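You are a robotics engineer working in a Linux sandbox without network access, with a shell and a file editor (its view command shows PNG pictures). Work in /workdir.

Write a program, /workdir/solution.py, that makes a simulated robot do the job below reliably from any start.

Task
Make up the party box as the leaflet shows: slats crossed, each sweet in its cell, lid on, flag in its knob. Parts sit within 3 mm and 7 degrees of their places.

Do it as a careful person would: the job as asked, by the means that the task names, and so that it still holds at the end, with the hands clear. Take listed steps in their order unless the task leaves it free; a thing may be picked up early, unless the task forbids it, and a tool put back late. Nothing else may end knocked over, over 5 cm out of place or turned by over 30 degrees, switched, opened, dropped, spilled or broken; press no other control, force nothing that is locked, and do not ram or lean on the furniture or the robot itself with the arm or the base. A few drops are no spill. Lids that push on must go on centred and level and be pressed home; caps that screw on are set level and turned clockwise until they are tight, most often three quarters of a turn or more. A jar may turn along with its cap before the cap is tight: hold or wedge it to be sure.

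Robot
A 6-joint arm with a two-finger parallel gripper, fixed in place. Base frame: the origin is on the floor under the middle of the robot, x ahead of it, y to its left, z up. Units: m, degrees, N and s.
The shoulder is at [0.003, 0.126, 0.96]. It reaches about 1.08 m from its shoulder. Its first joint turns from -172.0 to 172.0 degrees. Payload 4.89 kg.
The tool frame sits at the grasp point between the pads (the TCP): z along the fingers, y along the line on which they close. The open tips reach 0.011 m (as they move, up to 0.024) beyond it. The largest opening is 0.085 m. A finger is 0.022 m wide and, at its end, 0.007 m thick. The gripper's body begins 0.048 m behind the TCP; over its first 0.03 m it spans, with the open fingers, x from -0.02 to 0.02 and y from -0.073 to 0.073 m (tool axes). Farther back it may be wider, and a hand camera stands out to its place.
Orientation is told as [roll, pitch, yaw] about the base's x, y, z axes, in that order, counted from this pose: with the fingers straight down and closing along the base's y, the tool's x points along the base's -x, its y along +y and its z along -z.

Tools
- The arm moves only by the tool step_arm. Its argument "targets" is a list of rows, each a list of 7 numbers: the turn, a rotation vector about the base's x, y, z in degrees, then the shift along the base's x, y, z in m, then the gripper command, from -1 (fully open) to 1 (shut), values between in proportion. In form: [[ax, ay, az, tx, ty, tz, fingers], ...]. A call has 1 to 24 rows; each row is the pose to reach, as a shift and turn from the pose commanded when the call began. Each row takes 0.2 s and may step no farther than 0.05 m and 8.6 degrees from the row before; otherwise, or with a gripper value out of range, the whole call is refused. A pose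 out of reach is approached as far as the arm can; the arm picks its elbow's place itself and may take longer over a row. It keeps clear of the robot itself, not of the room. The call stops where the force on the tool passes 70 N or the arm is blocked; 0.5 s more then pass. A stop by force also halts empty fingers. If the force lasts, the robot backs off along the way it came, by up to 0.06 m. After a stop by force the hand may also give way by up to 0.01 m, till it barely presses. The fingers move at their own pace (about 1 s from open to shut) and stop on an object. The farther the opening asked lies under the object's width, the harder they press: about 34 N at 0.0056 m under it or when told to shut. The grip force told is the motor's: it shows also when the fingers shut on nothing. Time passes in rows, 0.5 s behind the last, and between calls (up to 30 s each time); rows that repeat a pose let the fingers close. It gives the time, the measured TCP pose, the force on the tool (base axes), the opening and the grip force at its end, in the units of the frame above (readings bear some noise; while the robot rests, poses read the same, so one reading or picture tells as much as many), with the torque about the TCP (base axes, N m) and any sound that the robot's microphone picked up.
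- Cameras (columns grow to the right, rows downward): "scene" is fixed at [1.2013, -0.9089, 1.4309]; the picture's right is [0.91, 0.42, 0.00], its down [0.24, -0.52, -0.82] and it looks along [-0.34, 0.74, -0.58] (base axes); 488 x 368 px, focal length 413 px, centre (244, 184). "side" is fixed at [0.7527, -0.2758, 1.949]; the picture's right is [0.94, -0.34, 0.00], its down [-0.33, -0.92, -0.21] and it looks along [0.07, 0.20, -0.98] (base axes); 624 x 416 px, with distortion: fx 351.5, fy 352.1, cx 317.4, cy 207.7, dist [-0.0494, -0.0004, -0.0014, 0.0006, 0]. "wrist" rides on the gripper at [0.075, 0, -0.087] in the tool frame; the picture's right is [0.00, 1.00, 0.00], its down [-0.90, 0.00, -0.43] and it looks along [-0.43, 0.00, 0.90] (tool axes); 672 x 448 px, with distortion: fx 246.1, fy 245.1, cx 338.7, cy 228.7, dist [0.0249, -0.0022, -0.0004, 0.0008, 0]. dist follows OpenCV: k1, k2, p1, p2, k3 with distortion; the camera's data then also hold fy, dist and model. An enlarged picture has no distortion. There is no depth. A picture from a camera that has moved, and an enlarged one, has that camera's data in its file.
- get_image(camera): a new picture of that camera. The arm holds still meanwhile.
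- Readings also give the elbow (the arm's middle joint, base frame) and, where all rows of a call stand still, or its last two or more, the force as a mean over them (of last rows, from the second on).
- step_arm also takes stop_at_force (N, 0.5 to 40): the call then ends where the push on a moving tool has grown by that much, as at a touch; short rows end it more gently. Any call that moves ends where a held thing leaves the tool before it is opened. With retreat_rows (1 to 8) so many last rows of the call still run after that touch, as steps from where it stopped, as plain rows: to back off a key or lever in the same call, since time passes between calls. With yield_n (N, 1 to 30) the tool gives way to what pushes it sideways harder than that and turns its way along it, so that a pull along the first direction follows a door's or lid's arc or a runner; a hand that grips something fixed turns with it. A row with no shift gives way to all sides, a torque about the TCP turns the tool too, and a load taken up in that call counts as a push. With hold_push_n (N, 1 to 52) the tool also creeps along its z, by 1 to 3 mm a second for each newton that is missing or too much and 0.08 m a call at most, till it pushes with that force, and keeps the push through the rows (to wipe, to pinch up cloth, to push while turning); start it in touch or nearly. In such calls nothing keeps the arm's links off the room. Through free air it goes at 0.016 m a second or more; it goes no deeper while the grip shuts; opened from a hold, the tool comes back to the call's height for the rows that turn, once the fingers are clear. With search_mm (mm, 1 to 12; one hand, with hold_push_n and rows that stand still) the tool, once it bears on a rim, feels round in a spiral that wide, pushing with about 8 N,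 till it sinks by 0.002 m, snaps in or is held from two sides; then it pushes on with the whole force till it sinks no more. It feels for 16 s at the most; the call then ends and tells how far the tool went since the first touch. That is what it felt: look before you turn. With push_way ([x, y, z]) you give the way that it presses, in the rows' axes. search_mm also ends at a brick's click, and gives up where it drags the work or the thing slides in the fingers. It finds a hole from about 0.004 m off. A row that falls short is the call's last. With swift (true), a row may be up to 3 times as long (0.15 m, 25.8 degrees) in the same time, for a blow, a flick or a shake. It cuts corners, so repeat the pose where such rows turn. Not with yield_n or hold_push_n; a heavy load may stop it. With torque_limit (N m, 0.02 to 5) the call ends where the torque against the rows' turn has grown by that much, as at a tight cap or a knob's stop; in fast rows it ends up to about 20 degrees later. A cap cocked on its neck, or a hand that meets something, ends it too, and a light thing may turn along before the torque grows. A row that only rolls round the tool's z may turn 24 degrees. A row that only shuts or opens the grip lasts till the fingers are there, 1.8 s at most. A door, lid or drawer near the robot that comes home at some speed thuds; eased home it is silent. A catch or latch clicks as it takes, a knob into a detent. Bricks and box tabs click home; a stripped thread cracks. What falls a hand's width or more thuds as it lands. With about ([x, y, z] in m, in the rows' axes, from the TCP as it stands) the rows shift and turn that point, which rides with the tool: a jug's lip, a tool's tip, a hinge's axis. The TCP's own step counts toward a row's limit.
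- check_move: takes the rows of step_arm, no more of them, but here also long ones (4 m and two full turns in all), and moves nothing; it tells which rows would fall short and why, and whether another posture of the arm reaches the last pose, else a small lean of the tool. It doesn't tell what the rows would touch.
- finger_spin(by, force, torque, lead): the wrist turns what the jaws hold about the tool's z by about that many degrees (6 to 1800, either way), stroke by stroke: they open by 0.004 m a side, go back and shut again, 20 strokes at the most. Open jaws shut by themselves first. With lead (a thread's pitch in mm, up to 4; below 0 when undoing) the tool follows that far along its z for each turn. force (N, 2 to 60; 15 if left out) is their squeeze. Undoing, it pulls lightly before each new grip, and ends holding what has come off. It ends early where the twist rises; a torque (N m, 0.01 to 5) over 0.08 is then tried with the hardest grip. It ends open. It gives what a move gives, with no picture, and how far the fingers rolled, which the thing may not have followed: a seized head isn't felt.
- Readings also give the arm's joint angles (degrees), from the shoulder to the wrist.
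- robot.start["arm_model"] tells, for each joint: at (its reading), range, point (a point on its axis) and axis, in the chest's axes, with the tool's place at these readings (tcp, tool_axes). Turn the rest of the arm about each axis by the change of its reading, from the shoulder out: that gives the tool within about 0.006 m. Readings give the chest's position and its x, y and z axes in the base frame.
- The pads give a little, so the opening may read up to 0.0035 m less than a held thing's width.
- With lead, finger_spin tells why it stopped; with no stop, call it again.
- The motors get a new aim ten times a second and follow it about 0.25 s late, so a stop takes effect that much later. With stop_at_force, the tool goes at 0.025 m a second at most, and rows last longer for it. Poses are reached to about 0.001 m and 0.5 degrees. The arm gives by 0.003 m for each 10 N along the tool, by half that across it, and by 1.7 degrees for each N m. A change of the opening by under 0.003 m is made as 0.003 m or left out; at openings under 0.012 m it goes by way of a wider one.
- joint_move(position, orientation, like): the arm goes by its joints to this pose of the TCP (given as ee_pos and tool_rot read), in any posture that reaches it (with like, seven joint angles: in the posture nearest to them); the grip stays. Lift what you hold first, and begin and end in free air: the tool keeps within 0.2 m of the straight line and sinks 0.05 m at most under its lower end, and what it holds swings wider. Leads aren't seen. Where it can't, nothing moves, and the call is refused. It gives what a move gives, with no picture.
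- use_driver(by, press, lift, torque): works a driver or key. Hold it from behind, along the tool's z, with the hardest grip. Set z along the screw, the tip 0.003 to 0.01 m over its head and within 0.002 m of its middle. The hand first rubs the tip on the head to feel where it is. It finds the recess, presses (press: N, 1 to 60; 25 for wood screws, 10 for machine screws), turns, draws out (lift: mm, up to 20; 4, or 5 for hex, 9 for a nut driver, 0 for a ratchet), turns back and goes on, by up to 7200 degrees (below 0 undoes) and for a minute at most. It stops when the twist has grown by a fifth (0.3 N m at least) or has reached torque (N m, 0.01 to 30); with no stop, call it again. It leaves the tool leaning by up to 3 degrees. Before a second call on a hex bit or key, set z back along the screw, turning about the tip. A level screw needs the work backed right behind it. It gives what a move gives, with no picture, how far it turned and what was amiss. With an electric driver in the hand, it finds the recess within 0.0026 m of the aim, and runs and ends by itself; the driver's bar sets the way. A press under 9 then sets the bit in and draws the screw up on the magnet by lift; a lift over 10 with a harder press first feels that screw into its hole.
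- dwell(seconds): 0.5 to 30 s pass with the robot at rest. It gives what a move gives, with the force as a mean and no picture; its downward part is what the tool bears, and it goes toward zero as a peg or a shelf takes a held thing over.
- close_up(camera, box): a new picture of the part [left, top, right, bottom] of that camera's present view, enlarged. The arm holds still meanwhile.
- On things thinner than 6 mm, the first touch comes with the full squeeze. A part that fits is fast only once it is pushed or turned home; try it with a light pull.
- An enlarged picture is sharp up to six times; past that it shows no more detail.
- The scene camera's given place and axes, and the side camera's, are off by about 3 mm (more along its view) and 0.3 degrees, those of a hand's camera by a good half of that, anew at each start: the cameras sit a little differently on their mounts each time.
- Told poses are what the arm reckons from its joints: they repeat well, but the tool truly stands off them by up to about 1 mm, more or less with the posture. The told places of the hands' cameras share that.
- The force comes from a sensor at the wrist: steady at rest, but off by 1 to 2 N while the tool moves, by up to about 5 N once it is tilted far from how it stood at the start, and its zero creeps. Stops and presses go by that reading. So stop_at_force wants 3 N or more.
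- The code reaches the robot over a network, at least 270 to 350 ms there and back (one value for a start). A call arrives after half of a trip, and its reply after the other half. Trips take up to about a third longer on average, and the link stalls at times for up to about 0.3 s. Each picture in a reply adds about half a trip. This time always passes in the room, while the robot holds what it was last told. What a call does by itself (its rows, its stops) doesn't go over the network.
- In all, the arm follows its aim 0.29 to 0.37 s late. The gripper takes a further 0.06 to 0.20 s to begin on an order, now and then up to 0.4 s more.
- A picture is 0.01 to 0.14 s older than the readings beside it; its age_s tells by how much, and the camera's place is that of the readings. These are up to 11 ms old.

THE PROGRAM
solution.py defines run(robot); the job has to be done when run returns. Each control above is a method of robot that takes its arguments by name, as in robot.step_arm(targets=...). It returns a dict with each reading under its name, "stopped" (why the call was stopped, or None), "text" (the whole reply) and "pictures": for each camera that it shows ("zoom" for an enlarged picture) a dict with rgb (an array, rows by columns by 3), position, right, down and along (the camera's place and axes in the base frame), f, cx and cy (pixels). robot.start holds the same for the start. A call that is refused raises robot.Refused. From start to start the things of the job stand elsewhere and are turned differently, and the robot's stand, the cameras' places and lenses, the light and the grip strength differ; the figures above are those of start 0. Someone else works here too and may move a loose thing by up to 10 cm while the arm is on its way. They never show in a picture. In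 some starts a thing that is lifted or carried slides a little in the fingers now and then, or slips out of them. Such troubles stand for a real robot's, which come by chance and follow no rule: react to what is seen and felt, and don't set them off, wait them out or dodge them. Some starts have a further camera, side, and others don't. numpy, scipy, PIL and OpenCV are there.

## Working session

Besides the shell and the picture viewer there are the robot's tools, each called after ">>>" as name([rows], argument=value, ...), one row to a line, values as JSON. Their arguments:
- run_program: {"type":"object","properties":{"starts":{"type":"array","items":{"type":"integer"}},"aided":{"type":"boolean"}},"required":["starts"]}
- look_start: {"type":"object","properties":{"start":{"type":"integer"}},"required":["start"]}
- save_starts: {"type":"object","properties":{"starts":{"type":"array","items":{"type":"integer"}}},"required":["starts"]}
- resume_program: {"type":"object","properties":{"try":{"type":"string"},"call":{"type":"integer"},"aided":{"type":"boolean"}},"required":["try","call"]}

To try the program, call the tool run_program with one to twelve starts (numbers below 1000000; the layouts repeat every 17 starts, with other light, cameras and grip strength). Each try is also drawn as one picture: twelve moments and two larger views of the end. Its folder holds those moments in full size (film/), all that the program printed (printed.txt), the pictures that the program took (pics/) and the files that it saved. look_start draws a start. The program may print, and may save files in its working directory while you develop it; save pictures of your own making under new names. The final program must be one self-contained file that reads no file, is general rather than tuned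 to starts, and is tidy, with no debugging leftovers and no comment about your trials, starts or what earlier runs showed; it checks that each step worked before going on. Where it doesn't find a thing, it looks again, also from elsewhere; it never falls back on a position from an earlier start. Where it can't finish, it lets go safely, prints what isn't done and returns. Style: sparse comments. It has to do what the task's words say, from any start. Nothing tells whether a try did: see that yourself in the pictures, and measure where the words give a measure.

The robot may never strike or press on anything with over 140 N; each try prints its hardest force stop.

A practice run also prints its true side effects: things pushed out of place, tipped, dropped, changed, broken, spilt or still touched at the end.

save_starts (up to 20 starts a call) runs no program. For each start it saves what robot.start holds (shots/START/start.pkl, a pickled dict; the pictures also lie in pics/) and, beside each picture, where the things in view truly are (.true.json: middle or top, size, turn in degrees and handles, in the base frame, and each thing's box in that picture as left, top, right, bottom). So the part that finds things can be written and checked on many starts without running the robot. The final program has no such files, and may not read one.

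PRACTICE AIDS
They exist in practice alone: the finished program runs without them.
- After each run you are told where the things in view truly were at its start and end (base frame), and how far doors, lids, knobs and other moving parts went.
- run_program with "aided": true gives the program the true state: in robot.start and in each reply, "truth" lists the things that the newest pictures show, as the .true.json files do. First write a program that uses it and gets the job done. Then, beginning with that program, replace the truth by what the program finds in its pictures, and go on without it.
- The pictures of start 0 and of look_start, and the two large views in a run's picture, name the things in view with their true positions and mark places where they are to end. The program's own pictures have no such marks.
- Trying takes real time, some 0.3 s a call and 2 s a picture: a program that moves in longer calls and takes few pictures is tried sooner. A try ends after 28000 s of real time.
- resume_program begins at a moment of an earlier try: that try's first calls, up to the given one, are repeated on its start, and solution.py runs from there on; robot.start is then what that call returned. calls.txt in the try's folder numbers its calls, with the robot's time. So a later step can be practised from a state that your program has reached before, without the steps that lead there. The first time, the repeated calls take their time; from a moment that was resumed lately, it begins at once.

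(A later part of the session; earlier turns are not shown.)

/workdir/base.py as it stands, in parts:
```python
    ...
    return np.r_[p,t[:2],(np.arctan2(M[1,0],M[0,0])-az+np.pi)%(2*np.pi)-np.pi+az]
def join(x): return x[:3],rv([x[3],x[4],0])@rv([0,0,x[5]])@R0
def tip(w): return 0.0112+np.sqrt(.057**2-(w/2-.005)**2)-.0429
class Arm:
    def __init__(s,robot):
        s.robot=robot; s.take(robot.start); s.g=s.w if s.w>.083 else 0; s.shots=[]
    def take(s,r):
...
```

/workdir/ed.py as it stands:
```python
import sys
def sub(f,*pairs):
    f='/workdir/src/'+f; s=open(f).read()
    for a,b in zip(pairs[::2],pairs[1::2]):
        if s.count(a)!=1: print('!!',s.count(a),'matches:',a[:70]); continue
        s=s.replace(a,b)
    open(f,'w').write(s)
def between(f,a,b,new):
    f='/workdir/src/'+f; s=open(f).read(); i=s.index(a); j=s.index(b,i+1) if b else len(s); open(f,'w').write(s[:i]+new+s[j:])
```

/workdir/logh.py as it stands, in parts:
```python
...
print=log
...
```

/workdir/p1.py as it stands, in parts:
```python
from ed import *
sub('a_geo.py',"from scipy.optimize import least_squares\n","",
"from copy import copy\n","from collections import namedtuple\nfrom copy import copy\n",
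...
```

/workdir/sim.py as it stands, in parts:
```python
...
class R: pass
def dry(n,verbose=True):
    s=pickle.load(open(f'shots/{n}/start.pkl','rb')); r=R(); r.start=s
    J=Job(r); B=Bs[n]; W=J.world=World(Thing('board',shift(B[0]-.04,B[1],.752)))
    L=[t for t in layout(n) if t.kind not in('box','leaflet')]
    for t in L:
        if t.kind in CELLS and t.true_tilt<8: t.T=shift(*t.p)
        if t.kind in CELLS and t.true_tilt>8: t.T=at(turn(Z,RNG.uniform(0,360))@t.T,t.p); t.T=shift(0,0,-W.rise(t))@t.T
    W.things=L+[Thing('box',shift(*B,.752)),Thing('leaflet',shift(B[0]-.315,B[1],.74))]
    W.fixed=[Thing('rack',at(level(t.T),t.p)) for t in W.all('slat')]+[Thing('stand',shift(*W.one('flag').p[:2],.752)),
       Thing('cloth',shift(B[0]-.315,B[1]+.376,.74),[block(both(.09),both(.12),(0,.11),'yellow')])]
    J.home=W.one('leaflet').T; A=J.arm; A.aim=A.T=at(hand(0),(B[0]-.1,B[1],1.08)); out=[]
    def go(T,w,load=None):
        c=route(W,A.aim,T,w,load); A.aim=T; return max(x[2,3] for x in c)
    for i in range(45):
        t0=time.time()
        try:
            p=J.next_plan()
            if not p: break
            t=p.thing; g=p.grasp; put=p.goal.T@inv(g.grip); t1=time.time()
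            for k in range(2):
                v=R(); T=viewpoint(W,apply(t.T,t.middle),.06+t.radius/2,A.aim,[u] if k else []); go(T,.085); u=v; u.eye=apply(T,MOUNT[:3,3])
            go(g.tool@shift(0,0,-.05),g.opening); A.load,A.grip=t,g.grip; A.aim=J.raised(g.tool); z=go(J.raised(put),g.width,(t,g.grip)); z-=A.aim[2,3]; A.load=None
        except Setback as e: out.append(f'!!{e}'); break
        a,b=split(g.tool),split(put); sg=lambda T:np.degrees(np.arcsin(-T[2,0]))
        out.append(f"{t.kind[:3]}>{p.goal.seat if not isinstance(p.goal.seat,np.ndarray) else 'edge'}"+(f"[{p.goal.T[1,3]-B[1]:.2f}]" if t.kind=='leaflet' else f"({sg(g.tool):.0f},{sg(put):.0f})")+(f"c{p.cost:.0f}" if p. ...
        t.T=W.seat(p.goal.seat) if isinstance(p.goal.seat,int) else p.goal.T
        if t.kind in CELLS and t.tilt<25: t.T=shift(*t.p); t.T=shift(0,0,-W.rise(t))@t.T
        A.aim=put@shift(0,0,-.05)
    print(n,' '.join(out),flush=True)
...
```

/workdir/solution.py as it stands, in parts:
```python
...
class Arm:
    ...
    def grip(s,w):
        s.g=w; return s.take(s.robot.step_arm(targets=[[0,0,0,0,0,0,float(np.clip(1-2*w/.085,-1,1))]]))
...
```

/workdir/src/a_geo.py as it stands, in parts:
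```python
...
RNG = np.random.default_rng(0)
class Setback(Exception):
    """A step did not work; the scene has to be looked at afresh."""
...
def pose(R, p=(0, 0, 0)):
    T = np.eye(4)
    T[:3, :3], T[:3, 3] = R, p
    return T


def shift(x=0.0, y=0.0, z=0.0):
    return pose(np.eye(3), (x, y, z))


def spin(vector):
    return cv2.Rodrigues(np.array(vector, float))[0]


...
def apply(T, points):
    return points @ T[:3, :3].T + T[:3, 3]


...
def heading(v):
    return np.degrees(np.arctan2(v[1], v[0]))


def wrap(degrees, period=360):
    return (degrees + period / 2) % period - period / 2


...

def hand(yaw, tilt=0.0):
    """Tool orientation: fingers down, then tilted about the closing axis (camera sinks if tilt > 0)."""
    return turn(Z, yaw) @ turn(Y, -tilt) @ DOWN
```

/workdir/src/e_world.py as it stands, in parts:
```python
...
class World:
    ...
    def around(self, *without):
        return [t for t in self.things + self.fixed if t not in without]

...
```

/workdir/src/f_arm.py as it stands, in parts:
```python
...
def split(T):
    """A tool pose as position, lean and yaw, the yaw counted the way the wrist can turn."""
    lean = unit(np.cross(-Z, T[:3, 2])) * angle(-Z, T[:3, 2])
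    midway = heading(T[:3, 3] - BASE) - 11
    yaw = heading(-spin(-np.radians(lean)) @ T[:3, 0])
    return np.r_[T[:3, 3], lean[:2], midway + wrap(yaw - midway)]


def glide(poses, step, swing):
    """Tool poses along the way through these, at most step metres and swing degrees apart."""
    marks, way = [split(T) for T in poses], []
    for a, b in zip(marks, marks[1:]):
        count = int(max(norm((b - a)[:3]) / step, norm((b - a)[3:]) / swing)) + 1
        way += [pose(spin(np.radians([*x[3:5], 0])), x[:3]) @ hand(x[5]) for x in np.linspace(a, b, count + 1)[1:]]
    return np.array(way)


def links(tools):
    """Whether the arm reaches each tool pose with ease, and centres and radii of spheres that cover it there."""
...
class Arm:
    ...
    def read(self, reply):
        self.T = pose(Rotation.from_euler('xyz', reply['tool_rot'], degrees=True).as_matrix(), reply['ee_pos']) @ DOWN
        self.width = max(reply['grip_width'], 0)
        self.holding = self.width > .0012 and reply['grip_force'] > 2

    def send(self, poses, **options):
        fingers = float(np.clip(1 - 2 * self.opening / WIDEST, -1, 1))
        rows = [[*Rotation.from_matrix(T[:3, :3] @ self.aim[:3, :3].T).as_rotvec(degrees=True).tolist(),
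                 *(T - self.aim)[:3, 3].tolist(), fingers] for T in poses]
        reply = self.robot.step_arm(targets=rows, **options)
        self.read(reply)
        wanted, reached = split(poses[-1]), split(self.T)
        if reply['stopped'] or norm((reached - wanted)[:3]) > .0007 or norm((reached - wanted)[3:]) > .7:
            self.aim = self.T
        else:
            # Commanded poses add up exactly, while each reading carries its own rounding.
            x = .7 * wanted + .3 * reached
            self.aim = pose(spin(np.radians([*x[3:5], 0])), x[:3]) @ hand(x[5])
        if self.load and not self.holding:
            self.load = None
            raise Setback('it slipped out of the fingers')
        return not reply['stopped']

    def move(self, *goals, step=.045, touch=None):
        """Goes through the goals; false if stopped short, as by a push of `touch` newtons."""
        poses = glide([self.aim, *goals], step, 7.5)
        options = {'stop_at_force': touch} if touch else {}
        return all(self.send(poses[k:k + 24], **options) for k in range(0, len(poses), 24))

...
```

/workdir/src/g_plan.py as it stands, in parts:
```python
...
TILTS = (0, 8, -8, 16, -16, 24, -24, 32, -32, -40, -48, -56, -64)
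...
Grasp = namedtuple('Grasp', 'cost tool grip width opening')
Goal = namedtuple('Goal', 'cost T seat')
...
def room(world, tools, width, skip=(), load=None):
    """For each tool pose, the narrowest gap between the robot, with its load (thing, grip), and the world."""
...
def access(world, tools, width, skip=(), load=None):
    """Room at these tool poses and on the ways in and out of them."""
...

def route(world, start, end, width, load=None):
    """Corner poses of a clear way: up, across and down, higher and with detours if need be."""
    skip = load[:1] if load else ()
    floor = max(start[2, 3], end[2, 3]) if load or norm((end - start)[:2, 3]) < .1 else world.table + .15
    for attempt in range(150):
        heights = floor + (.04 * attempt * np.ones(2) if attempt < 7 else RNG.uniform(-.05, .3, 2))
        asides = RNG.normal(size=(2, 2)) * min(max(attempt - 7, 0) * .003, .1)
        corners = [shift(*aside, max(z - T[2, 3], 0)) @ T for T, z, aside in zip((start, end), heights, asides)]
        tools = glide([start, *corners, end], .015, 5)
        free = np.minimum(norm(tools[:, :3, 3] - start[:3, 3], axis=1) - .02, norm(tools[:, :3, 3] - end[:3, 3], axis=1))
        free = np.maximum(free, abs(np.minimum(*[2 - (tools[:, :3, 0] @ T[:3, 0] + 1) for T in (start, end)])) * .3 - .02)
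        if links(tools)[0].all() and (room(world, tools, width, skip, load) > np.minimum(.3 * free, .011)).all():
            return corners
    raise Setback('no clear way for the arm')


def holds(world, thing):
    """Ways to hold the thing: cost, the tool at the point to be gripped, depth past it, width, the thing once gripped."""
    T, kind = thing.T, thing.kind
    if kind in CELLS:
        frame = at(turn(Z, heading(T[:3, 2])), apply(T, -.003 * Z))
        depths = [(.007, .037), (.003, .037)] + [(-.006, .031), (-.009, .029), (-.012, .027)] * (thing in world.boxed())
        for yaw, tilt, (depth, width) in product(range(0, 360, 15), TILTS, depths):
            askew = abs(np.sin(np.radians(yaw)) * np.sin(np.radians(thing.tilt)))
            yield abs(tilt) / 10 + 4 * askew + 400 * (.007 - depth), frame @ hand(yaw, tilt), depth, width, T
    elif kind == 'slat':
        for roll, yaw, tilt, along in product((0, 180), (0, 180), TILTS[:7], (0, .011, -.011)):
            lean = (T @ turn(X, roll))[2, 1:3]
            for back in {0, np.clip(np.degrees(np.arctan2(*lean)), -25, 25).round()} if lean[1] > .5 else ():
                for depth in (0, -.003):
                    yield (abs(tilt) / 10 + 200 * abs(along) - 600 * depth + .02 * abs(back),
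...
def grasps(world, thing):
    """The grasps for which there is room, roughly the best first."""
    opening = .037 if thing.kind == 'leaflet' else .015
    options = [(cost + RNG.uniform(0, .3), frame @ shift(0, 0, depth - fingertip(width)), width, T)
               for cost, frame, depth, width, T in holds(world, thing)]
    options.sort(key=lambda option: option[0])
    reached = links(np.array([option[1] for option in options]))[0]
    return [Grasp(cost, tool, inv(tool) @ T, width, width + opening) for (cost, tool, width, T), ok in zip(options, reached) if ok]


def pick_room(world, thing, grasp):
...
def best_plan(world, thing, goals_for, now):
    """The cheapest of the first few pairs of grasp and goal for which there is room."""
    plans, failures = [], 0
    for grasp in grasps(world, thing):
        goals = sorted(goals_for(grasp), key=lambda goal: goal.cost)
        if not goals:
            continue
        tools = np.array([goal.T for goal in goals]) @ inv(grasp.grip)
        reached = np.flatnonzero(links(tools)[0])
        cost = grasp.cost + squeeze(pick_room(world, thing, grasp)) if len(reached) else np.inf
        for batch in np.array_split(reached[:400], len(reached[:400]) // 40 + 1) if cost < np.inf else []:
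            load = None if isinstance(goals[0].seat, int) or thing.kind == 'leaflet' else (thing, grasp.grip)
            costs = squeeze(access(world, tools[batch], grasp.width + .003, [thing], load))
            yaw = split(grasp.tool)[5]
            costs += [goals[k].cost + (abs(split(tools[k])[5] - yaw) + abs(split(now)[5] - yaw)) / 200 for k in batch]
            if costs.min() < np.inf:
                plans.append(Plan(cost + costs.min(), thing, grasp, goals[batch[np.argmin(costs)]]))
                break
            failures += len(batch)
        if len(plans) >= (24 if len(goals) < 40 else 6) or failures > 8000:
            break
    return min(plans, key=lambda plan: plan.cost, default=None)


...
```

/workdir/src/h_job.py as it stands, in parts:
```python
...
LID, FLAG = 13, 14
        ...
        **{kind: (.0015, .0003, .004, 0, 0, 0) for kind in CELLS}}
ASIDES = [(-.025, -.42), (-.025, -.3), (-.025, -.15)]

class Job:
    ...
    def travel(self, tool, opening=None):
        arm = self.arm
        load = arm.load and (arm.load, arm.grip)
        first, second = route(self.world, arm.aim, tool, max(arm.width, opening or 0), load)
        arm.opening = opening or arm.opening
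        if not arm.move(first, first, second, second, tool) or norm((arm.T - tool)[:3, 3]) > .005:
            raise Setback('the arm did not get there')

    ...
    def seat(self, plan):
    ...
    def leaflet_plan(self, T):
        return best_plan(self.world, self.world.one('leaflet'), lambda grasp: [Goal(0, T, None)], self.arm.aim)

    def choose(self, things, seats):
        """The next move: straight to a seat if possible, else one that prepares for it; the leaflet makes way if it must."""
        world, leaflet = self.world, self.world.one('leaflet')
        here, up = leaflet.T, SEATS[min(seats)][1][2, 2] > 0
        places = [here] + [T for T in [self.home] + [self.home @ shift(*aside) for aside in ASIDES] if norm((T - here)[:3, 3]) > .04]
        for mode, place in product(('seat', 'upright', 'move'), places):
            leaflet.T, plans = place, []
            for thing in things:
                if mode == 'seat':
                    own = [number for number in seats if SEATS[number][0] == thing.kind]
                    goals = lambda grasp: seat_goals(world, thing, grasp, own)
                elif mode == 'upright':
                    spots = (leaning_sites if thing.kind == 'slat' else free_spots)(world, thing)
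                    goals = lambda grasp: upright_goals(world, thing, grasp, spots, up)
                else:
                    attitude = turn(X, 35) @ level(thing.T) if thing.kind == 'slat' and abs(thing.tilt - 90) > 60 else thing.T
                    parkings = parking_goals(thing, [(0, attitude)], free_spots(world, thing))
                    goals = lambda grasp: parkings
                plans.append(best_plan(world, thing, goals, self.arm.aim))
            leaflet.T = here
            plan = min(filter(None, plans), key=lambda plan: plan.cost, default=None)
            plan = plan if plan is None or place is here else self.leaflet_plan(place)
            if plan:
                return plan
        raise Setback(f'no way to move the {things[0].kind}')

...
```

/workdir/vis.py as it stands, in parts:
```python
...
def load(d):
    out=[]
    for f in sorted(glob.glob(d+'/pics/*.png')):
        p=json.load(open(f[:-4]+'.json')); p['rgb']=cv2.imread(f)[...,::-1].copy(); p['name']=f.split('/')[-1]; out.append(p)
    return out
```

```bash
cd /workdir; (OMP_NUM_THREADS=1 timeout 570 python sim.py 1 2 4 5 6 7 8 > /tmp/a.txt 2>&1 &  OMP_NUM_THREADS=1 timeout 570 python sim.py 9 10 11 12 13 14 15 16 > /tmp/b.txt 2>&1; wait); cat /tmp/a.txt /tmp/b.txt
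```

```text
1 sla>1(0,0) sla>0(0,0) sla>2(0,0) sla>3(0,0) cho>4(0,0) 7+0s cho>6(0,0) cho>5(0,0) cho>None(8,8)c4 cho>None(32,-64)c10 cho>7(0,0) coc>8(0,0) coc>9(-8,-8) str>10(0,0) 5+0s fud>11(0,0) fud>12(0,0) lid>13(0,0)^0.22 fla>14(0,0)
2 sla>1(0,0) sla>0(0,0) sla>3(0,0) sla>2(0,0) cho>4(0,0) 6+0s cho>6(-8,-8) cho>5(16,16) lea>None[-0.42] cho>None(-40,-40)c7 cho>None(32,-64)c9 cho>7(0,0) coc>8(0,0) coc>9(0,0) str>10(0,0) fud>11(0,0) fud>12(0,0) lid>13(16,16)^0.24 fla>14(0,0) lea>None[0.00]
4 sla>0(0,0) sla>1(0,0) sla>2(0,0) sla>3(0,0) cho>4(0,0) 9+0s cho>6(0,0) 6+0s cho>5(0,0) cho>7(16,16) coc>8(0,0) coc>9(0,0) str>10(0,0) 5+0s fud>11(0,0) fud>12(-8,-8) lid>13(24,24) fla>14(0,0)
5 sla>0(0,0) sla>1(0,0) sla>2(0,0) sla>3(0,0) cho>4(0,0) 7+0s cho>6(0,0) cho>5(0,0) cho>None(24,-64)c11 cho>7(0,0) coc>8(-8,-8) coc>None(24,-64)c10 coc>9(0,0) str>10(0,0) 5+0s fud>11(0,0) fud>12(0,0) lid>13(0,0)^0.22 fla>14(0,0)
6 sla>0(0,0) sla>1(0,0) sla>3(0,0) sla>2(0,0) cho>4(0,0) cho>6(-8,-8) lea>None[-0.42] cho>7(-24,-24)c5 cho>None(32,-64)c11 cho>5(0,0) coc>8(0,0) coc>None(24,-64)c12 coc>9(0,0) str>10(0,0) fud>11(0,0) fud>12(0,0) lid>13(8,8)^0.24 fla>14(0,0) lea>None[0.00]
7 sla>1(0,0) sla>0(0,0) sla>3(0,0) sla>2(0,0) cho>4(0,0) 5+0s cho>6(0,0) cho>5(16,16) cho>7(24,24)c9 coc>8(0,0) coc>9(24,24)c6 str>10(0,0) 5+0s fud>12(0,0) fud>11(0,0) lid>13(0,0)^0.08 fla>14(0,0)
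8 sla>1(0,0) sla>0(0,0) sla>3(0,0) sla>2(0,0) cho>4(0,0) cho>6(0,0) lea>None[-0.42] cho>5(24,24)c4 cho>7(24,24)c5 coc>9(0,0) coc>8(8,8) str>10(0,0) fud>11(0,0) fud>12(0,0) lid>13(-24,-24)^0.25 fla>14(0,0) lea>None[0.00]
9 sla>1(0,0) sla>0(0,0) sla>2(0,0) sla>3(0,0) cho>4(0,0) 8+0s cho>6(0,0) cho>5(8,8) cho>7(24,24)c6 coc>9(0,0) coc>None(32,-64)c13 coc>8(0,0) str>10(0,0) fud>11(0,0) fud>12(0,0) lid>13(0,0)^0.13 fla>14(0,0)
10 sla>1(0,0) sla>0(0,0)c4 sla>3(0,0) sla>2(0,0) cho>6(0,0) 10+0s cho>4(0,0) 5+0s cho>5(0,0) cho>7(-8,-8) coc>8(0,0) coc>9(0,0) str>10(0,0) 5+0s fud>11(0,0) fud>12(0,0) lid>13(0,0)^0.08 fla>14(0,0)
11 sla>0(0,0) sla>1(0,0) sla>2(0,0) sla>3(0,0) cho>6(0,0) cho>7(0,0) cho>4(16,16)c8 lea>None[-0.42] cho>5(24,24)c4 coc>9(0,0) coc>8(-32,-32)c5 str>10(0,0) fud>11(0,0) fud>12(0,0) lid>13(16,16)^0.15 fla>14(0,0) lea>None[0.00]
12 sla>0(0,0) sla>1(0,0) sla>2(0,0) sla>3(0,0) cho>6(0,0) cho>7(0,0) lea>None[-0.42] cho>4(24,24)c4 !!no way to move the chocolate
13 sla>1(0,0) sla>0(0,0) sla>2(0,0) sla>3(0,0) cho>6(0,0) cho>7(0,0) lea>None[-0.42] cho>5(24,24)c4 !!no way to move the chocolate
14 sla>0(0,0) sla>1(0,0) sla>2(0,0) sla>3(0,0) cho>4(0,0) 9+0s cho>5(0,0) 6+0s cho>6(0,0) cho>7(-8,-8) coc>8(0,0) coc>9(24,24)c4 str>10(0,0) 6+0s fud>11(0,0) fud>12(0,0) lid>13(16,16)^0.17 fla>14(0,0)
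15 sla>0(0,0) sla>1(0,0) sla>2(0,0) sla>3(0,0) cho>4(0,0) 7+0s cho>5(0,0) cho>6(0,0) lea>None[-0.42] cho>7(24,24)c4 coc>8(0,0) coc>9(0,0) str>10(0,0) fud>11(0,0) fud>12(0,0) lid>13(8,8)^0.25 fla>14(0,0) lea>None[0.00]
16 sla>1(0,0) sla>0(0,0) sla>3(0,0) sla>2(0,0) cho>6(0,0) 5+0s cho>7(0,0) cho>4(24,24)c5 !!no clear way for the arm
```

```bash
cd /workdir; python - <<'E'
import re
s=open('sim.py').read()
s=s.replace("def dry(n,verbose=True):","def setup(n):").replace("; out=[]\n","\n    return J,W,A,B\ndef dry(n):\n    J,W,A,B=setup(n); out=[]\n")
open('sim.py','w').write(s)
E
cat > t15.py <<'E'
from sim import *
for n,p in ((12,(1.002,-.422)),(13,(1.094,-.216)),(16,(.956,-.506)),(12,(1.094,.044))):
    J,W,A,B=setup(n); t=min(W.things,key=lambda t:norm(t.p[:2]-p)); G=grasps(W,t); L=W.one('leaflet')
    T=np.array([g.tool for g in G]); print(n,t.kind,t.p,len(G))
    for name,Tl in [('home',J.home)]+[(a,J.home@shift(*a)) for a in ASIDES]:
        L.T=Tl; W2=copy(W); res={}
        for o in W.around(t):
            W2.things,W2.fixed=[o],[]; g=access(W2,T,.052)
            res[o.kind+str(o.p[:2].round(2))]=g
        W2.things=[]; free=access(W2,T,.052)>0
        allg=np.min(list(res.values()),axis=0)
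        print('  ',name,'free',free.sum(),'ok',(allg>CLEAR).sum(),allg.max().round(4),{k:(int((g[free]>CLEAR).sum()),g.max().round(3)) for k,g in res.items() if (g[free]<=CLEAR).any()})
    print('   ',sorted({(int(np.degrees(np.arcsin(-x[2,0])).round()),) for x in T[free]}))
E
OMP_NUM_THREADS=1 python t15.py
```

```text
12 chocolate [ 1.002 -0.422  0.769] 32
   home free 24 ok 0 -0.0012 {'lid[ 0.85 -0.45]': (6, np.float64(0.014)), 'flag[ 0.81 -0.29]': (20, np.float64(0.02)), 'box[ 0.92 -0.13]': (22, np.float64(0.02)), 'leaflet[ 0.61 -0.13]': (5, np.float64(0.018))}
   (-0.025, -0.42) free 24 ok 0 -0.0008 {'lid[ 0.85 -0.45]': (6, np.float64(0.014)), 'flag[ 0.81 -0.29]': (20, np.float64(0.02)), 'box[ 0.92 -0.13]': (22, np.float64(0.02)), 'leaflet[ 0.59 -0.55]': (5, np.float64(0.02))}
   (-0.025, -0.3) free 24 ok 0 -0.047 {'lid[ 0.85 -0.45]': (6, np.float64(0.014)), 'flag[ 0.81 -0.29]': (20, np.float64(0.02)), 'box[ 0.92 -0.13]': (22, np.float64(0.02)), 'leaflet[ 0.59 -0.43]': (0, np.float64(-0.047))}
   (-0.025, -0.15) free 24 ok 0 -0.047 {'lid[ 0.85 -0.45]': (6, np.float64(0.014)), 'flag[ 0.81 -0.29]': (20, np.float64(0.02)), 'box[ 0.92 -0.13]': (22, np.float64(0.02)), 'leaflet[ 0.59 -0.28]': (0, np.float64(-0.047))}
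    [(-56,), (-48,), (-40,), (-32,), (32,)]
13 chocolate [ 1.094  -0.216   0.7568] 8
   home free 6 ok 0 -0.0462 {'lid[ 0.88 -0.42]': (4, np.float64(0.02)), 'flag[ 0.81 -0.24]': (2, np.float64(0.01)), 'leaflet[ 0.61 -0.08]': (0, np.float64(-0.046))}
   (-0.025, -0.42) free 6 ok 2 0.0103 {'lid[ 0.88 -0.42]': (4, np.float64(0.02)), 'flag[ 0.81 -0.24]': (2, np.float64(0.01)), 'leaflet[ 0.59 -0.5 ]': (2, np.float64(0.02))}
   (-0.025, -0.3) free 6 ok 0 -0.0466 {'lid[ 0.88 -0.42]': (4, np.float64(0.02)), 'flag[ 0.81 -0.24]': (2, np.float64(0.01)), 'leaflet[ 0.59 -0.38]': (0, np.float64(-0.047))}
   (-0.025, -0.15) free 6 ok 0 -0.0466 {'lid[ 0.88 -0.42]': (4, np.float64(0.02)), 'flag[ 0.81 -0.24]': (2, np.float64(0.01)), 'leaflet[ 0.59 -0.23]': (0, np.float64(-0.047))}
    [(-56,), (-48,), (-40,)]
16 chocolate [ 0.956 -0.506  0.769] 36
   home free 32 ok 0 -0.0084 {'lid[ 0.76 -0.58]': (24, np.float64(0.02)), 'flag[ 0.76 -0.39]': (25, np.float64(0.02)), 'box[ 0.88 -0.23]': (30, np.float64(0.02)), 'leaflet[ 0.56 -0.23]': (0, np.float64(-0.007))}
   (-0.025, -0.42) free 32 ok 10 0.02 {'lid[ 0.76 -0.58]': (24, np.float64(0.02)), 'flag[ 0.76 -0.39]': (25, np.float64(0.02)), 'box[ 0.88 -0.23]': (30, np.float64(0.02)), 'leaflet[ 0.54 -0.65]': (14, np.float64(0.02))}
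   (-0.025, -0.3) free 32 ok 0 -0.0147 {'lid[ 0.76 -0.58]': (24, np.float64(0.02)), 'flag[ 0.76 -0.39]': (25, np.float64(0.02)), 'box[ 0.88 -0.23]': (30, np.float64(0.02)), 'leaflet[ 0.54 -0.53]': (0, np.float64(-0.012))}
   (-0.025, -0.15) free 32 ok 0 -0.0443 {'lid[ 0.76 -0.58]': (24, np.float64(0.02)), 'flag[ 0.76 -0.39]': (25, np.float64(0.02)), 'box[ 0.88 -0.23]': (30, np.float64(0.02)), 'leaflet[ 0.54 -0.38]': (0, np.float64(-0.044))}
    [(-64,), (-56,), (-48,), (-40,), (-32,), (32,)]
12 coconut [1.094  0.044  0.7568] 26
   home free 24 ok 0 -0.0456 {'chocolate[ 0.78 -0.04]': (22, np.float64(0.02)), 'coconut[0.86 0.02]': (22, np.float64(0.02)), 'box[ 0.92 -0.13]': (20, np.float64(0.02)), 'leaflet[ 0.61 -0.13]': (0, np.float64(-0.046))}
   (-0.025, -0.42) free 24 ok 20 0.02 {'chocolate[ 0.78 -0.04]': (22, np.float64(0.02)), 'coconut[0.86 0.02]': (22, np.float64(0.02)), 'box[ 0.92 -0.13]': (20, np.float64(0.02))}
   (-0.025, -0.3) free 24 ok 20 0.02 {'chocolate[ 0.78 -0.04]': (22, np.float64(0.02)), 'coconut[0.86 0.02]': (22, np.float64(0.02)), 'box[ 0.92 -0.13]': (20, np.float64(0.02))}
   (-0.025, -0.15) free 24 ok 4 0.02 {'chocolate[ 0.78 -0.04]': (22, np.float64(0.02)), 'coconut[0.86 0.02]': (22, np.float64(0.02)), 'box[ 0.92 -0.13]': (20, np.float64(0.02)), 'leaflet[ 0.59 -0.28]': (4, np.float64(0.02))}
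    [(-56,), (-48,), (-40,), (-32,), (32,)]
```

```bash
cd /workdir; cat > p3.py <<'E'
from ed import *
between('g_plan.py','def route(','def holds(','''def route(world, start, end, width, load=None):
    """The corners of a clear way: up, across and down, higher and with detours if need be."""
    a, b = split(start), split(end)
    height = max(a[2], b[2], 0 if load or norm((b - a)[:2]) < .1 else world.table + .15)
    for attempt in range(400):
        doubt = max(attempt - 4, 0) / 400
        corners = np.array([a, (a + b) / 2, b])
        corners[:, 2] = height + (.015 * attempt if not doubt else RNG.uniform(-.1 * doubt, .04 + .3 * doubt, 3))
        if doubt:
            corners[:, :2] += RNG.normal(size=(3, 2)) * [[.01 + .1 * doubt], [.06], [.01 + .1 * doubt]]
            corners[1, 3:] = a[3:] + (b - a)[3:] * RNG.random(3)
            corners[::2, 2] = np.maximum(corners[::2, 2], (a[2], b[2]))
        corners = [join(x) for x in corners]
        tools = glide([start, *corners, end], .015, 5)
        near = [norm(tools[:, :3, 3] - T[:3, 3], axis=1) + .1 * norm(tools[:, :3, 0] - T[:3, 0], axis=1) for T in (start, end)]
        margin = np.minimum(.3 * np.minimum(near[0] - .02, near[1]), .011)
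        if links(tools)[0].all() and all((room(world, tools[part], width, load[:1] if load else (), load) > margin[part]).all()
                                         for part in (np.s_[::4], np.s_[:])):
            return corners
    raise Setback('no clear way for the arm')


''')
sub('f_arm.py','''def glide(''','''def join(x):
    return pose(spin(np.radians([*x[3:5], 0])), x[:3]) @ hand(x[5])


def glide(''',"[pose(spin(np.radians([*x[3:5], 0])), x[:3]) @ hand(x[5]) for x in np.linspace","[join(x) for x in np.linspace",
'''            x = .7 * wanted + .3 * reached
            self.aim = pose(spin(np.radians([*x[3:5], 0])), x[:3]) @ hand(x[5])
''','''            self.aim = join(.7 * wanted + .3 * reached)
''')
sub('a_geo.py','def hand(','@lru_cache(maxsize=4096)\ndef hand(')
sub('g_plan.py',"product(range(0, 360, 15), TILTS, depths)","product(range(0, 360, 5), range(-64, 37, 4), depths)",
'''    options.sort(key=lambda option: option[0])
    reached = links(np.array([option[1] for option in options]))[0]
    return [Grasp(cost, tool, inv(tool) @ T, width, width + opening) for (cost, tool, width, T), ok in zip(options, reached) if ok]
''','''    reached = links(np.array([option[1] for option in options]))[0]
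    options = sorted(compress(options, reached), key=lambda option: option[0])
    return [Grasp(cost, tool, inv(tool) @ T, width, width + opening) for cost, tool, width, T in options[::len(options) // 1300 + 1]]
''','"""The grasps for which there is room, roughly the best first."""','"""The grasps within reach, roughly the best first."""')
sub('a_geo.py','islice','compress')
sub('h_job.py',"first, second = route(","first, middle, second = route(","arm.move(first, first, second, second, tool)","arm.move(first, first, middle, second, second, tool)",
"ASIDES = [(-.025, -.42), (-.025, -.3), (-.025, -.15)]","ASIDES = [(-.025, -.44), (-.035, -.5), (-.025, -.25)]")
E
python p3.py; (OMP_NUM_THREADS=1 timeout 570 python sim.py 12 13 2 1 > /tmp/a.txt 2>&1 &  OMP_NUM_THREADS=1 timeout 570 python sim.py 16 8 15 6 > /tmp/b.txt 2>&1; wait); cat /tmp/a.txt /tmp/b.txt
```

```text
12 sla>0(0,0) sla>1(0,0) sla>2(0,0) sla>3(0,0) cho>6(0,0) cho>7(0,0) lea>None[-0.44] cho>4(24,24)c4 lea>None[-0.50] cho>5(-32,-32)c6 coc>9(0,0) coc>None(36,36)c8 coc>None(32,-64)c11 coc>8(8,8) str>10(0,0) fud>11(0,0) fud>12(0,0) lid>13(-8,-8)^0.06 fla>14(0,0) lea>None[0.00]
13 sla>1(0,0) sla>0(0,0) sla>3(0,0) sla>2(0,0) cho>6(0,0) cho>7(0,0) lea>None[-0.44] cho>4(20,20) cho>None(-40,-40)c10^0.12 cho>None(36,-64)c10 cho>5(-8,-8) coc>9(0,0) coc>8(4,4) str>10(0,0) fud>11(0,0) fud>12(0,0) lid>13(8,8)^0.07 fla>14(0,0) lea>None[0.00]
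2 sla>1(0,0) sla>0(0,0) sla>3(0,0) sla>2(0,0) cho>4(0,0) 6+0s cho>6(-4,-4) cho>5(12,12) lea>None[-0.44] cho>None(28,28)c6 cho>None(28,-64)c10 cho>7(0,0) coc>8(0,0) coc>9(0,0) str>10(0,0) fud>11(0,0) fud>12(0,0) lid>13(-16,-16)^0.03 fla>14(0,0) lea>None[0.00]
1 sla>1(0,0) sla>0(0,0) sla>2(0,0) sla>3(0,0) cho>4(0,0) 7+0s cho>5(0,0) cho>6(0,0) cho>None(8,8) cho>None(28,-64)c11 cho>7(0,0) coc>8(0,0) coc>9(-8,-8) str>10(0,0) 5+0s fud>11(0,0) fud>12(0,0) lid>13(0,0) fla>14(0,0)
16 sla>1(0,0) sla>0(0,0) sla>3(0,0) sla>2(0,0) cho>4(0,0) 8+0s cho>7(4,4) 5+0s cho>6(20,20)c4 !!no clear way for the arm
8 sla>1(0,0) sla>0(0,0) sla>3(0,0) sla>2(0,0) cho>4(0,0) 7+0s cho>6(0,0) lea>None[-0.44] cho>5(20,20) cho>7(24,24) coc>9(0,0) coc>8(4,4) str>10(0,0) 5+0s fud>11(0,0) fud>12(0,0) lid>13(16,16)^0.05 fla>14(0,0) lea>None[0.00]
15 sla>0(0,0) sla>1(-8,-8) sla>2(0,0) sla>3(0,0) cho>4(0,0) 7+0s cho>6(0,0) cho>7(0,0) lea>None[-0.44] cho>5(24,24)c4 coc>8(0,0) coc>9(0,0) fud>12(0,0) fud>11(0,0) str>10(0,0) lid>13(8,8)^0.02 fla>14(0,0) lea>None[0.00]
6 sla>0(0,0) sla>1(0,0) sla>3(0,0) sla>2(0,0) cho>4(0,0) 5+0s cho>6(-4,-4) lea>None[-0.44] cho>5(-24,-24)c5 cho>None(-24,-24)c5^0.03 cho>None(36,-64)c10 cho>7(0,0) coc>8(0,0) coc>None(16,16) coc>None(36,-64)c9 coc>9(0,0) str>10(0,0) 5+0s fud>11(0,0) fud>12(0,0) lid>13(-8,-8)^0.08 fla>14(0,0) lea>None[0.00]
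```

```bash
cd /workdir; cat > p4.py <<'E'
from ed import *
sub('h_job.py',"ASIDES = [(-.025, -.44), (-.035, -.5), (-.025, -.25)]","ASIDES = [(-.03, -.49), (-.06, -.49), (-.03, -.42), (-.03, -.25)]",
"[Goal(0, T, None)], self.arm.aim)","[Goal(0, shift(0, 0, .001) @ T, None)], self.arm.aim)",
"if norm((T - here)[:3, 3]) > .04]","if norm((T - here)[:3, 3]) > .02]")
sub('g_plan.py'," or thing.kind == 'leaflet' else (thing"," else (thing")
E
python p4.py; (OMP_NUM_THREADS=1 timeout 570 python sim.py 12 13 2 11 7 9 > /tmp/a.txt 2>&1 &  OMP_NUM_THREADS=1 timeout 570 python sim.py 16 8 15 6 4 14 > /tmp/b.txt 2>&1; wait); cat /tmp/a.txt /tmp/b.txt | sed 's/(0,0)//g'
cat > src/z_dev.py <<'E'


# ---- dev harness
import pickle, time, traceback
np.set_printoptions(precision=4, suppress=True, linewidth=200)
class D: truth=None; calls=0; time=0; recs=[]; job=None; lines=[]; t0=time.process_time()
def log(*a):
    D.lines.append(f'[{D.calls}] '+' '.join(str(x) for x in a)); open('log.txt','w').write('\n'.join(D.lines)+'\n')
OFF={'lid':.0335,'flag':.0425,'box':.016,'leaflet':.133}
def err(t):
    T=D.truth['things'] if isinstance(D.truth,dict) else D.truth or []
    c=[o for o in T if t.kind in o['name'] and 'yaw' in o]
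    if not c: return f'{t.kind[:5]} m{t.match:.2f}'
    p=apply(t.T,np.array([0,0,OFF.get(t.kind,0)])); o=min(c,key=lambda o:norm(p-o['centre']))
    yaw=f" y{wrap(heading(t.T[:3,0])-o['yaw'],SYMMETRY.get(t.kind,90)):.1f}" if t.kind not in CELLS else ''
    return f"{t.kind[:5]} e{','.join('%.1f'%x for x in (p-o['centre'])*1000)}{yaw} t{t.tilt:.0f}/{o.get('tilt',0)} m{t.match:.2f}"
class Proxy:
    def __init__(s,r): s.r=r; s.start=r.start; s.Refused=r.Refused
    def __getattr__(s,n):
        def f(**k):
            r=getattr(s.r,n)(**k); D.calls+=1
            if r.get('truth') and r.get('pictures'): D.truth=r['truth']
            if r.get('stopped') and 'changed by' not in r['stopped']: log('STOP',r['stopped'][:60])
            D.last=r; D.time=r.get('time_s',D.time)
            if r.get('ft_force') and norm(r['ft_force'])>9: log('FORCE',r['ft_force'],r['ee_pos'])
            return r
        return f
def state():
    J=D.job; W=J.world; A=J.arm
    return dict(call=D.calls,T=A.T,width=A.width,mount=A.mount,truth=D.truth,board=W and W.board.T,done=set(J.done),home=J.home,
        things=W and [(t.kind,t.T,t.notches) for t in W.things],fixed=W and [(t.kind,t.T,t.corners) for t in W.fixed],load=A.load and W.things.index(A.load),grip=A.grip)
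def hook(cls,name,after=None,before=None):
    f=getattr(cls,name)
    def g(s,*a,**k):
        if before: before(s,*a)
        try: r=f(s,*a,**k)
        except Setback as e:
            if not hasattr(e,'told'): e.told=1; log('SETBACK in',name,e,[err(x) for x in a if isinstance(x,Thing)])
            raise
        if after: after(s,r,*a)
        return r
    setattr(cls,name,g)
def tag(p):
    sg=lambda T:np.degrees(np.arcsin(-T[2,0])); put=p.goal.T@inv(p.grasp.grip)
    return f"== {p.thing.kind} {p.thing.p.round(3)} T{p.thing.tilt:.0f} -> {p.goal.seat if not isinstance(p.goal.seat,np.ndarray) else 'edge'} {p.goal.T[:3,3].round(3)} yaw {split(p.grasp.tool)[5]:.0f},{split(put)[5]:.0f} tilt {sg(p.grasp.tool):.0f},{sg(put):.0f} w{p.grasp.width} c{p.cost:.1f} t={D.time:.0f}"
def offs(J,t):
    W=J.world; k=min((k for k in range(15) if SEATS[k][0]==t.kind),key=lambda k:norm(W.seat(k)[:3,3]-t.p)); return f"{err(t)} off{k}:"+','.join('%.1f'%x for x in (t.p-W.seat(k)[:3,3])*1000)
hook(Arm,'view',lambda s,r,*a:D.recs.append(state()))
hook(Job,'carry_out',before=lambda s,p:log(tag(p)))
hook(Job,'inspect',lambda s,r,t:log(' insp',err(t),f'n{t.notches:.1f}' if t.kind=='slat' else ''))
hook(Job,'inspect_box',lambda s,r,ts:log(' box',err(s.world.one('box')),*[offs(s,t) for t in ts]))
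hook(Job,'pick',lambda s,r,t,g:log(' pick',err(t),'w',s.arm.width,D.last['grip_force']))
def pre(s,*a): D.g=s.arm.grip
hook(Job,'sight',lambda s,r,seat:log(' sight',err(s.arm.load),'d',((s.arm.grip-D.g)[:3,3]*1000).round(1),'%.1f'%np.degrees(cv2.Rodrigues((s.arm.grip@inv(D.g))[:3,:3])[0][1,0]),err(s.world.one('lid' if seat==FLAG else 'box'))),pre)
hook(Job,'lower',lambda s,r,*a:log(' lower %.1f'%(r*1000),D.last['ft_force']))
hook(World,'survey',lambda s,r,v:log('survey',len(s.things),' | '.join(f'{t.kind[:4]} {t.match:.2f}'+(f' T{t.tilt:.0f}' if 8<t.tilt<172 else '') for t in s.things)))
hook(Job,'calibrate',lambda s,r:log('calib',((s.arm.mount-MOUNT)[:3,3]*1000).round(1),'board z %.4f'%s.world.board.p[2],err(s.world.one('box'))))
for n in ('survey','next_plan','travel'): hook(Job,n)
_init=Job.__init__
def init(s,r): D.job=s; _init(s,r)
Job.__init__=init
_run=run
def run(robot):
    try: _run(Proxy(robot))
    except Exception: log(traceback.format_exc())
    log('END',sorted(D.job.done),'t',D.time,'cpu %.0f'%(time.process_time()-D.t0)); pickle.dump(D.recs,open('recs.pkl','wb'))
E
cat > mk.sh <<'E'
#!/bin/bash
cd /workdir; if [ "$1" = final ]; then cat src/[a-y]_*.py > solution.py; else cat src/*.py > solution.py; fi; python -m py_compile solution.py && wc -l solution.py
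E
chmod +x mk.sh; ./mk.sh
```

```text
12 sla>0 sla>1 sla>2 sla>3 cho>6 cho>7 lea>None[-0.49] cho>4(24,24)c4 cho>5(-32,-32)c6 coc>9 coc>None(36,36)c8 coc>None(28,-64)c12 coc>8(8,8) str>10 fud>11 fud>12 lid>13(8,8)^0.05 fla>14 lea>None[0.00]
13 sla>0 sla>1 sla>3 sla>2 cho>6 cho>7 lea>None[-0.49] cho>4(20,20) cho>None(-40,-40)c9 cho>None(36,-64)c10 cho>5(8,8) coc>9 coc>8(4,4) fud>11 str>10 fud>12 lid>13(-8,-8)^0.07 fla>14 lea>None[0.00]
2 sla>1 sla>0 sla>3 sla>2 cho>6 6+0s cho>7(-4,-4) cho>4(12,12) lea>None[-0.49] cho>None(36,-64)c14 cho>5(4,4) coc>8 coc>9 str>10 5+0s fud>11 fud>12 lid>13(16,16)^0.04 fla>14 lea>None[0.00]
11 sla>0 sla>1 sla>2 sla>3 cho>6 9+0s cho>7 6+0s cho>4(16,16)c7 lea>None[-0.49] cho>5(-20,-20) coc>9 coc>8(-32,-32)c4 fud>11 str>10 fud>12 lid>13(16,16)^0.05 fla>14 lea>None[0.00]
7 sla>1 sla>0 sla>3 sla>2 cho>4 9+0s cho>6 6+0s cho>5(16,16) cho>7(20,20)c8 coc>8 coc>9(24,24)c6 fud>11 6+0s str>10 fud>12 lid>13^0.05 fla>14
9 sla>1 sla>0 sla>2 sla>3 cho>5 8+0s cho>4 5+0s cho>6(4,4) cho>7(24,24)c5 coc>8 coc>None(20,20) coc>None(32,-64)c10 coc>9 str>10 5+0s fud>11 fud>12 lid>13^0.07 fla>14
16 sla>1 sla>0 sla>3 sla>2 cho>4 7+0s cho>7(4,4) cho>6(20,20)c4 lea>None[-0.49]^0.02 cho>5(32,32)c5 coc>8 coc>9(20,20) str>10 fud>11 fud>12 lid>13(-8,-8)^0.05 fla>14 lea>None[0.00]
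8 sla>1 sla>0 sla>3 sla>2 cho>4 6+0s cho>6 lea>None[-0.49] cho>5(20,20) cho>7(24,24) coc>8 coc>9(4,4) str>10 5+0s fud>11 fud>12 lid>13(-16,-16)^0.09 fla>14 lea>None[0.00]
15 sla>0 sla>1 sla>2 sla>3 cho>4 8+0s cho>5 cho>6 lea>None[-0.49] cho>7(24,24)c4 coc>8 coc>9 fud>11 fud>12 str>10 lid>13(8,8)^0.08 fla>14 lea>None[0.00]
6 sla>0 sla>1 sla>3 sla>2 cho>4 6+0s cho>6(-8,-8) lea>None[-0.49] cho>5(24,24)c4 cho>None(32,-64)c10 cho>7 coc>8 coc>None(24,-64)c11 coc>9 str>10 fud>11 fud>12 lid>13(-8,-8)^0.05 fla>14 lea>None[0.00]
4 sla>0 sla>1 sla>2 sla>3 cho>4 8+0s cho>6 5+0s cho>5 cho>7(16,16) coc>9 coc>8 str>10 5+0s fud>11 fud>12(4,4) lid>13(-24,-24) fla>14
14 sla>0 sla>1 sla>2 sla>3 cho>4 9+0s cho>5 6+0s cho>7 cho>6(-4,-4) coc>8 coc>9(24,24)c4 fud>11 6+0s fud>12 str>10 lid>13(16,16)^0.03 fla>14
1486 solution.py
```

>>> run_program(starts=[3], aided=true)

```text
start 3: the program crashed; ended at 0 s after 0 calls; force stops 0; side effects: none; picture: runs/017_start3/film.png
truly, at the start (base frame, m): divider slat middle [0.76, 0.165, 0.764], turned 180.0 degrees; divider slat middle [0.76, 0.205, 0.764], turned 180.0 degrees; divider slat middle [0.76, 0.245, 0.764], turned 180.0 degrees; divider slat middle [0.76, 0.285, 0.764], turned 180.0 degrees; chocolate sweet middle [0.76, -0.262, 0.769], turned -98.0 degrees; chocolate sweet middle [0.749, 0.349, 0.757], turned 173.0 degrees; chocolate sweet middle [0.68, 0.025, 0.769], turned 90.0 degrees; chocolate sweet middle [0.891, 0.018, 0.769], turned -48.0 degrees; coconut sweet middle [0.97, 0.053, 0.757], turned 156.0 degrees; coconut sweet middle [0.75, 0.025, 0.769], turned 90.0 degrees; peanut fudge middle [0.82, 0.025, 0.768], turned 90.0 degrees; peanut fudge middle [0.647, 0.107, 0.768], turned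 126.0 degrees; strawberry sweet middle [0.75, 0.095, 0.769], turned 90.0 degrees; window lid middle [0.834, -0.464, 0.785], turned 64.0 degrees; little flag middle [0.71, -0.293, 0.794], turned 90.0 degrees; sweets leaflet middle [0.51, -0.13, 0.873], turned 90.0 degrees
truly, at the end (base frame, m): divider slat middle [0.76, 0.165, 0.764], turned 180.0 degrees; divider slat middle [0.76, 0.205, 0.764], turned 180.0 degrees; divider slat middle [0.76, 0.245, 0.764], turned 180.0 degrees; divider slat middle [0.76, 0.285, 0.764], turned 180.0 degrees; chocolate sweet middle [0.76, -0.262, 0.769], turned -98.0 degrees; chocolate sweet middle [0.749, 0.349, 0.757], turned 173.0 degrees; chocolate sweet middle [0.68, 0.025, 0.769], turned 90.0 degrees; chocolate sweet middle [0.891, 0.018, 0.769], turned -48.0 degrees; coconut sweet middle [0.97, 0.053, 0.757], turned 156.0 degrees; coconut sweet middle [0.75, 0.025, 0.769], turned 90.0 degrees; peanut fudge middle [0.82, 0.025, 0.768], turned 90.0 degrees; peanut fudge middle [0.647, 0.107, 0.768], turned 126.0 degrees; strawberry sweet middle [0.75, 0.095, 0.769], turned 90.0 degrees; window lid middle [0.834, -0.464, 0.785], turned 64.0 degrees; little flag middle [0.71, -0.293, 0.794], turned 90.0 degrees; sweets leaflet middle [0.51, -0.13, 0.873], turned 90.0 degrees
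Traceback (most recent call last):
  File "solution.py", line 1426, in <module>
    class D: truth=None; calls=0; time=0; recs=[]; job=None; lines=[]; t0=time.process_time()
  File "solution.py", line 1426, in D
    class D: truth=None; calls=0; time=0; recs=[]; job=None; lines=[]; t0=time.process_time()
                                                                          ^^^^^^^^^^^^^^^^^
AttributeError: 'int' object has no attribute 'process_time'
```

```bash
cd /workdir; sed -i 's/class D: truth=None; calls=0; time=0; recs=\[\]; job=None; lines=\[\]; t0=time.process_time()/class D: t0=time.process_time(); truth=None; calls=0; time=0; recs=[]; job=None; lines=[]/' src/z_dev.py; ./mk.sh; python -c "
import runpy; runpy.run_path('solution.py')"
```

```text
1486 solution.py
```

>>> run_program(starts=[3], aided=true)

```text
start 3: the program ran to its end; ended at 1805 s after 516 calls; force stops 0; side effects: none; picture: runs/018_start3/film.png
truly, at the start (base frame, m): divider slat middle [0.76, 0.165, 0.764], turned 180.0 degrees; divider slat middle [0.76, 0.205, 0.764], turned 180.0 degrees; divider slat middle [0.76, 0.245, 0.764], turned 180.0 degrees; divider slat middle [0.76, 0.285, 0.764], turned 180.0 degrees; chocolate sweet middle [0.76, -0.262, 0.769], turned -98.0 degrees; chocolate sweet middle [0.749, 0.349, 0.757], turned 173.0 degrees; chocolate sweet middle [0.68, 0.025, 0.769], turned 90.0 degrees; chocolate sweet middle [0.891, 0.018, 0.769], turned -48.0 degrees; coconut sweet middle [0.97, 0.053, 0.757], turned 156.0 degrees; coconut sweet middle [0.75, 0.025, 0.769], turned 90.0 degrees; peanut fudge middle [0.82, 0.025, 0.768], turned 90.0 degrees; peanut fudge middle [0.647, 0.107, 0.768], turned 126.0 degrees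; strawberry sweet middle [0.75, 0.095, 0.769], turned 90.0 degrees; window lid middle [0.834, -0.464, 0.785], turned 64.0 degrees; little flag middle [0.71, -0.293, 0.794], turned 90.0 degrees; sweets leaflet middle [0.51, -0.13, 0.873], turned 90.0 degrees
truly, at the end (base frame, m): divider slat middle [0.848, -0.133, 0.77], turned -91.0 degrees; divider slat middle [0.792, -0.131, 0.77], turned -92.0 degrees; divider slat middle [0.821, -0.103, 0.77], turned 179.0 degrees; divider slat middle [0.819, -0.16, 0.77], turned 179.0 degrees; chocolate sweet middle [0.76, -0.262, 0.769], turned -98.0 degrees; chocolate sweet middle [0.875, -0.19, 0.775], turned 148.0 degrees; chocolate sweet middle [0.88, -0.082, 0.775], turned 76.0 degrees; chocolate sweet middle [0.891, 0.018, 0.769], turned -48.0 degrees; coconut sweet middle [0.97, 0.053, 0.757], turned 156.0 degrees; coconut sweet middle [0.75, 0.025, 0.769], turned 90.0 degrees; peanut fudge middle [0.82, 0.025, 0.768], turned 90.0 degrees; peanut fudge middle [0.647, 0.107, 0.768], turned 126.0 degrees; strawberry sweet middle [0.75, 0.095, 0.769], turned 90.0 degrees; window lid middle [0.834, -0.464, 0.785], turned 64.0 degrees; little flag middle [0.71, -0.294, 0.794], turned 90.0 degrees; sweets box middle [0.82, -0.132, 0.768], turned 88.0 degrees
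Starting over from what is there: the chocolate could not be gripped
Starting over from what is there: it slipped out of the fingers
Starting over from what is there: the slat does not go in
Starting over from what is there: the slat does not go in
Starting over from what is there: no way to move the slat
Starting over from what is there: no way to move the slat
Starting over from what is there: no way to move the slat
Starting over from what is there: no way to move the slat
Starting over from what is there: no way to move the slat
Starting over from what is there: it slipped out of the fingers
Starting over from what is there: no way to move the slat
Starting over from what is there: no way to move the slat
Starting over from what is there: it slipped out of the fingers
Starting over from what is there: it slipped out of the fingers
Not done: slat, slat, chocolate, chocolate, chocolate, coconut, coconut, strawberry, fudge, fudge, lid, flag
```

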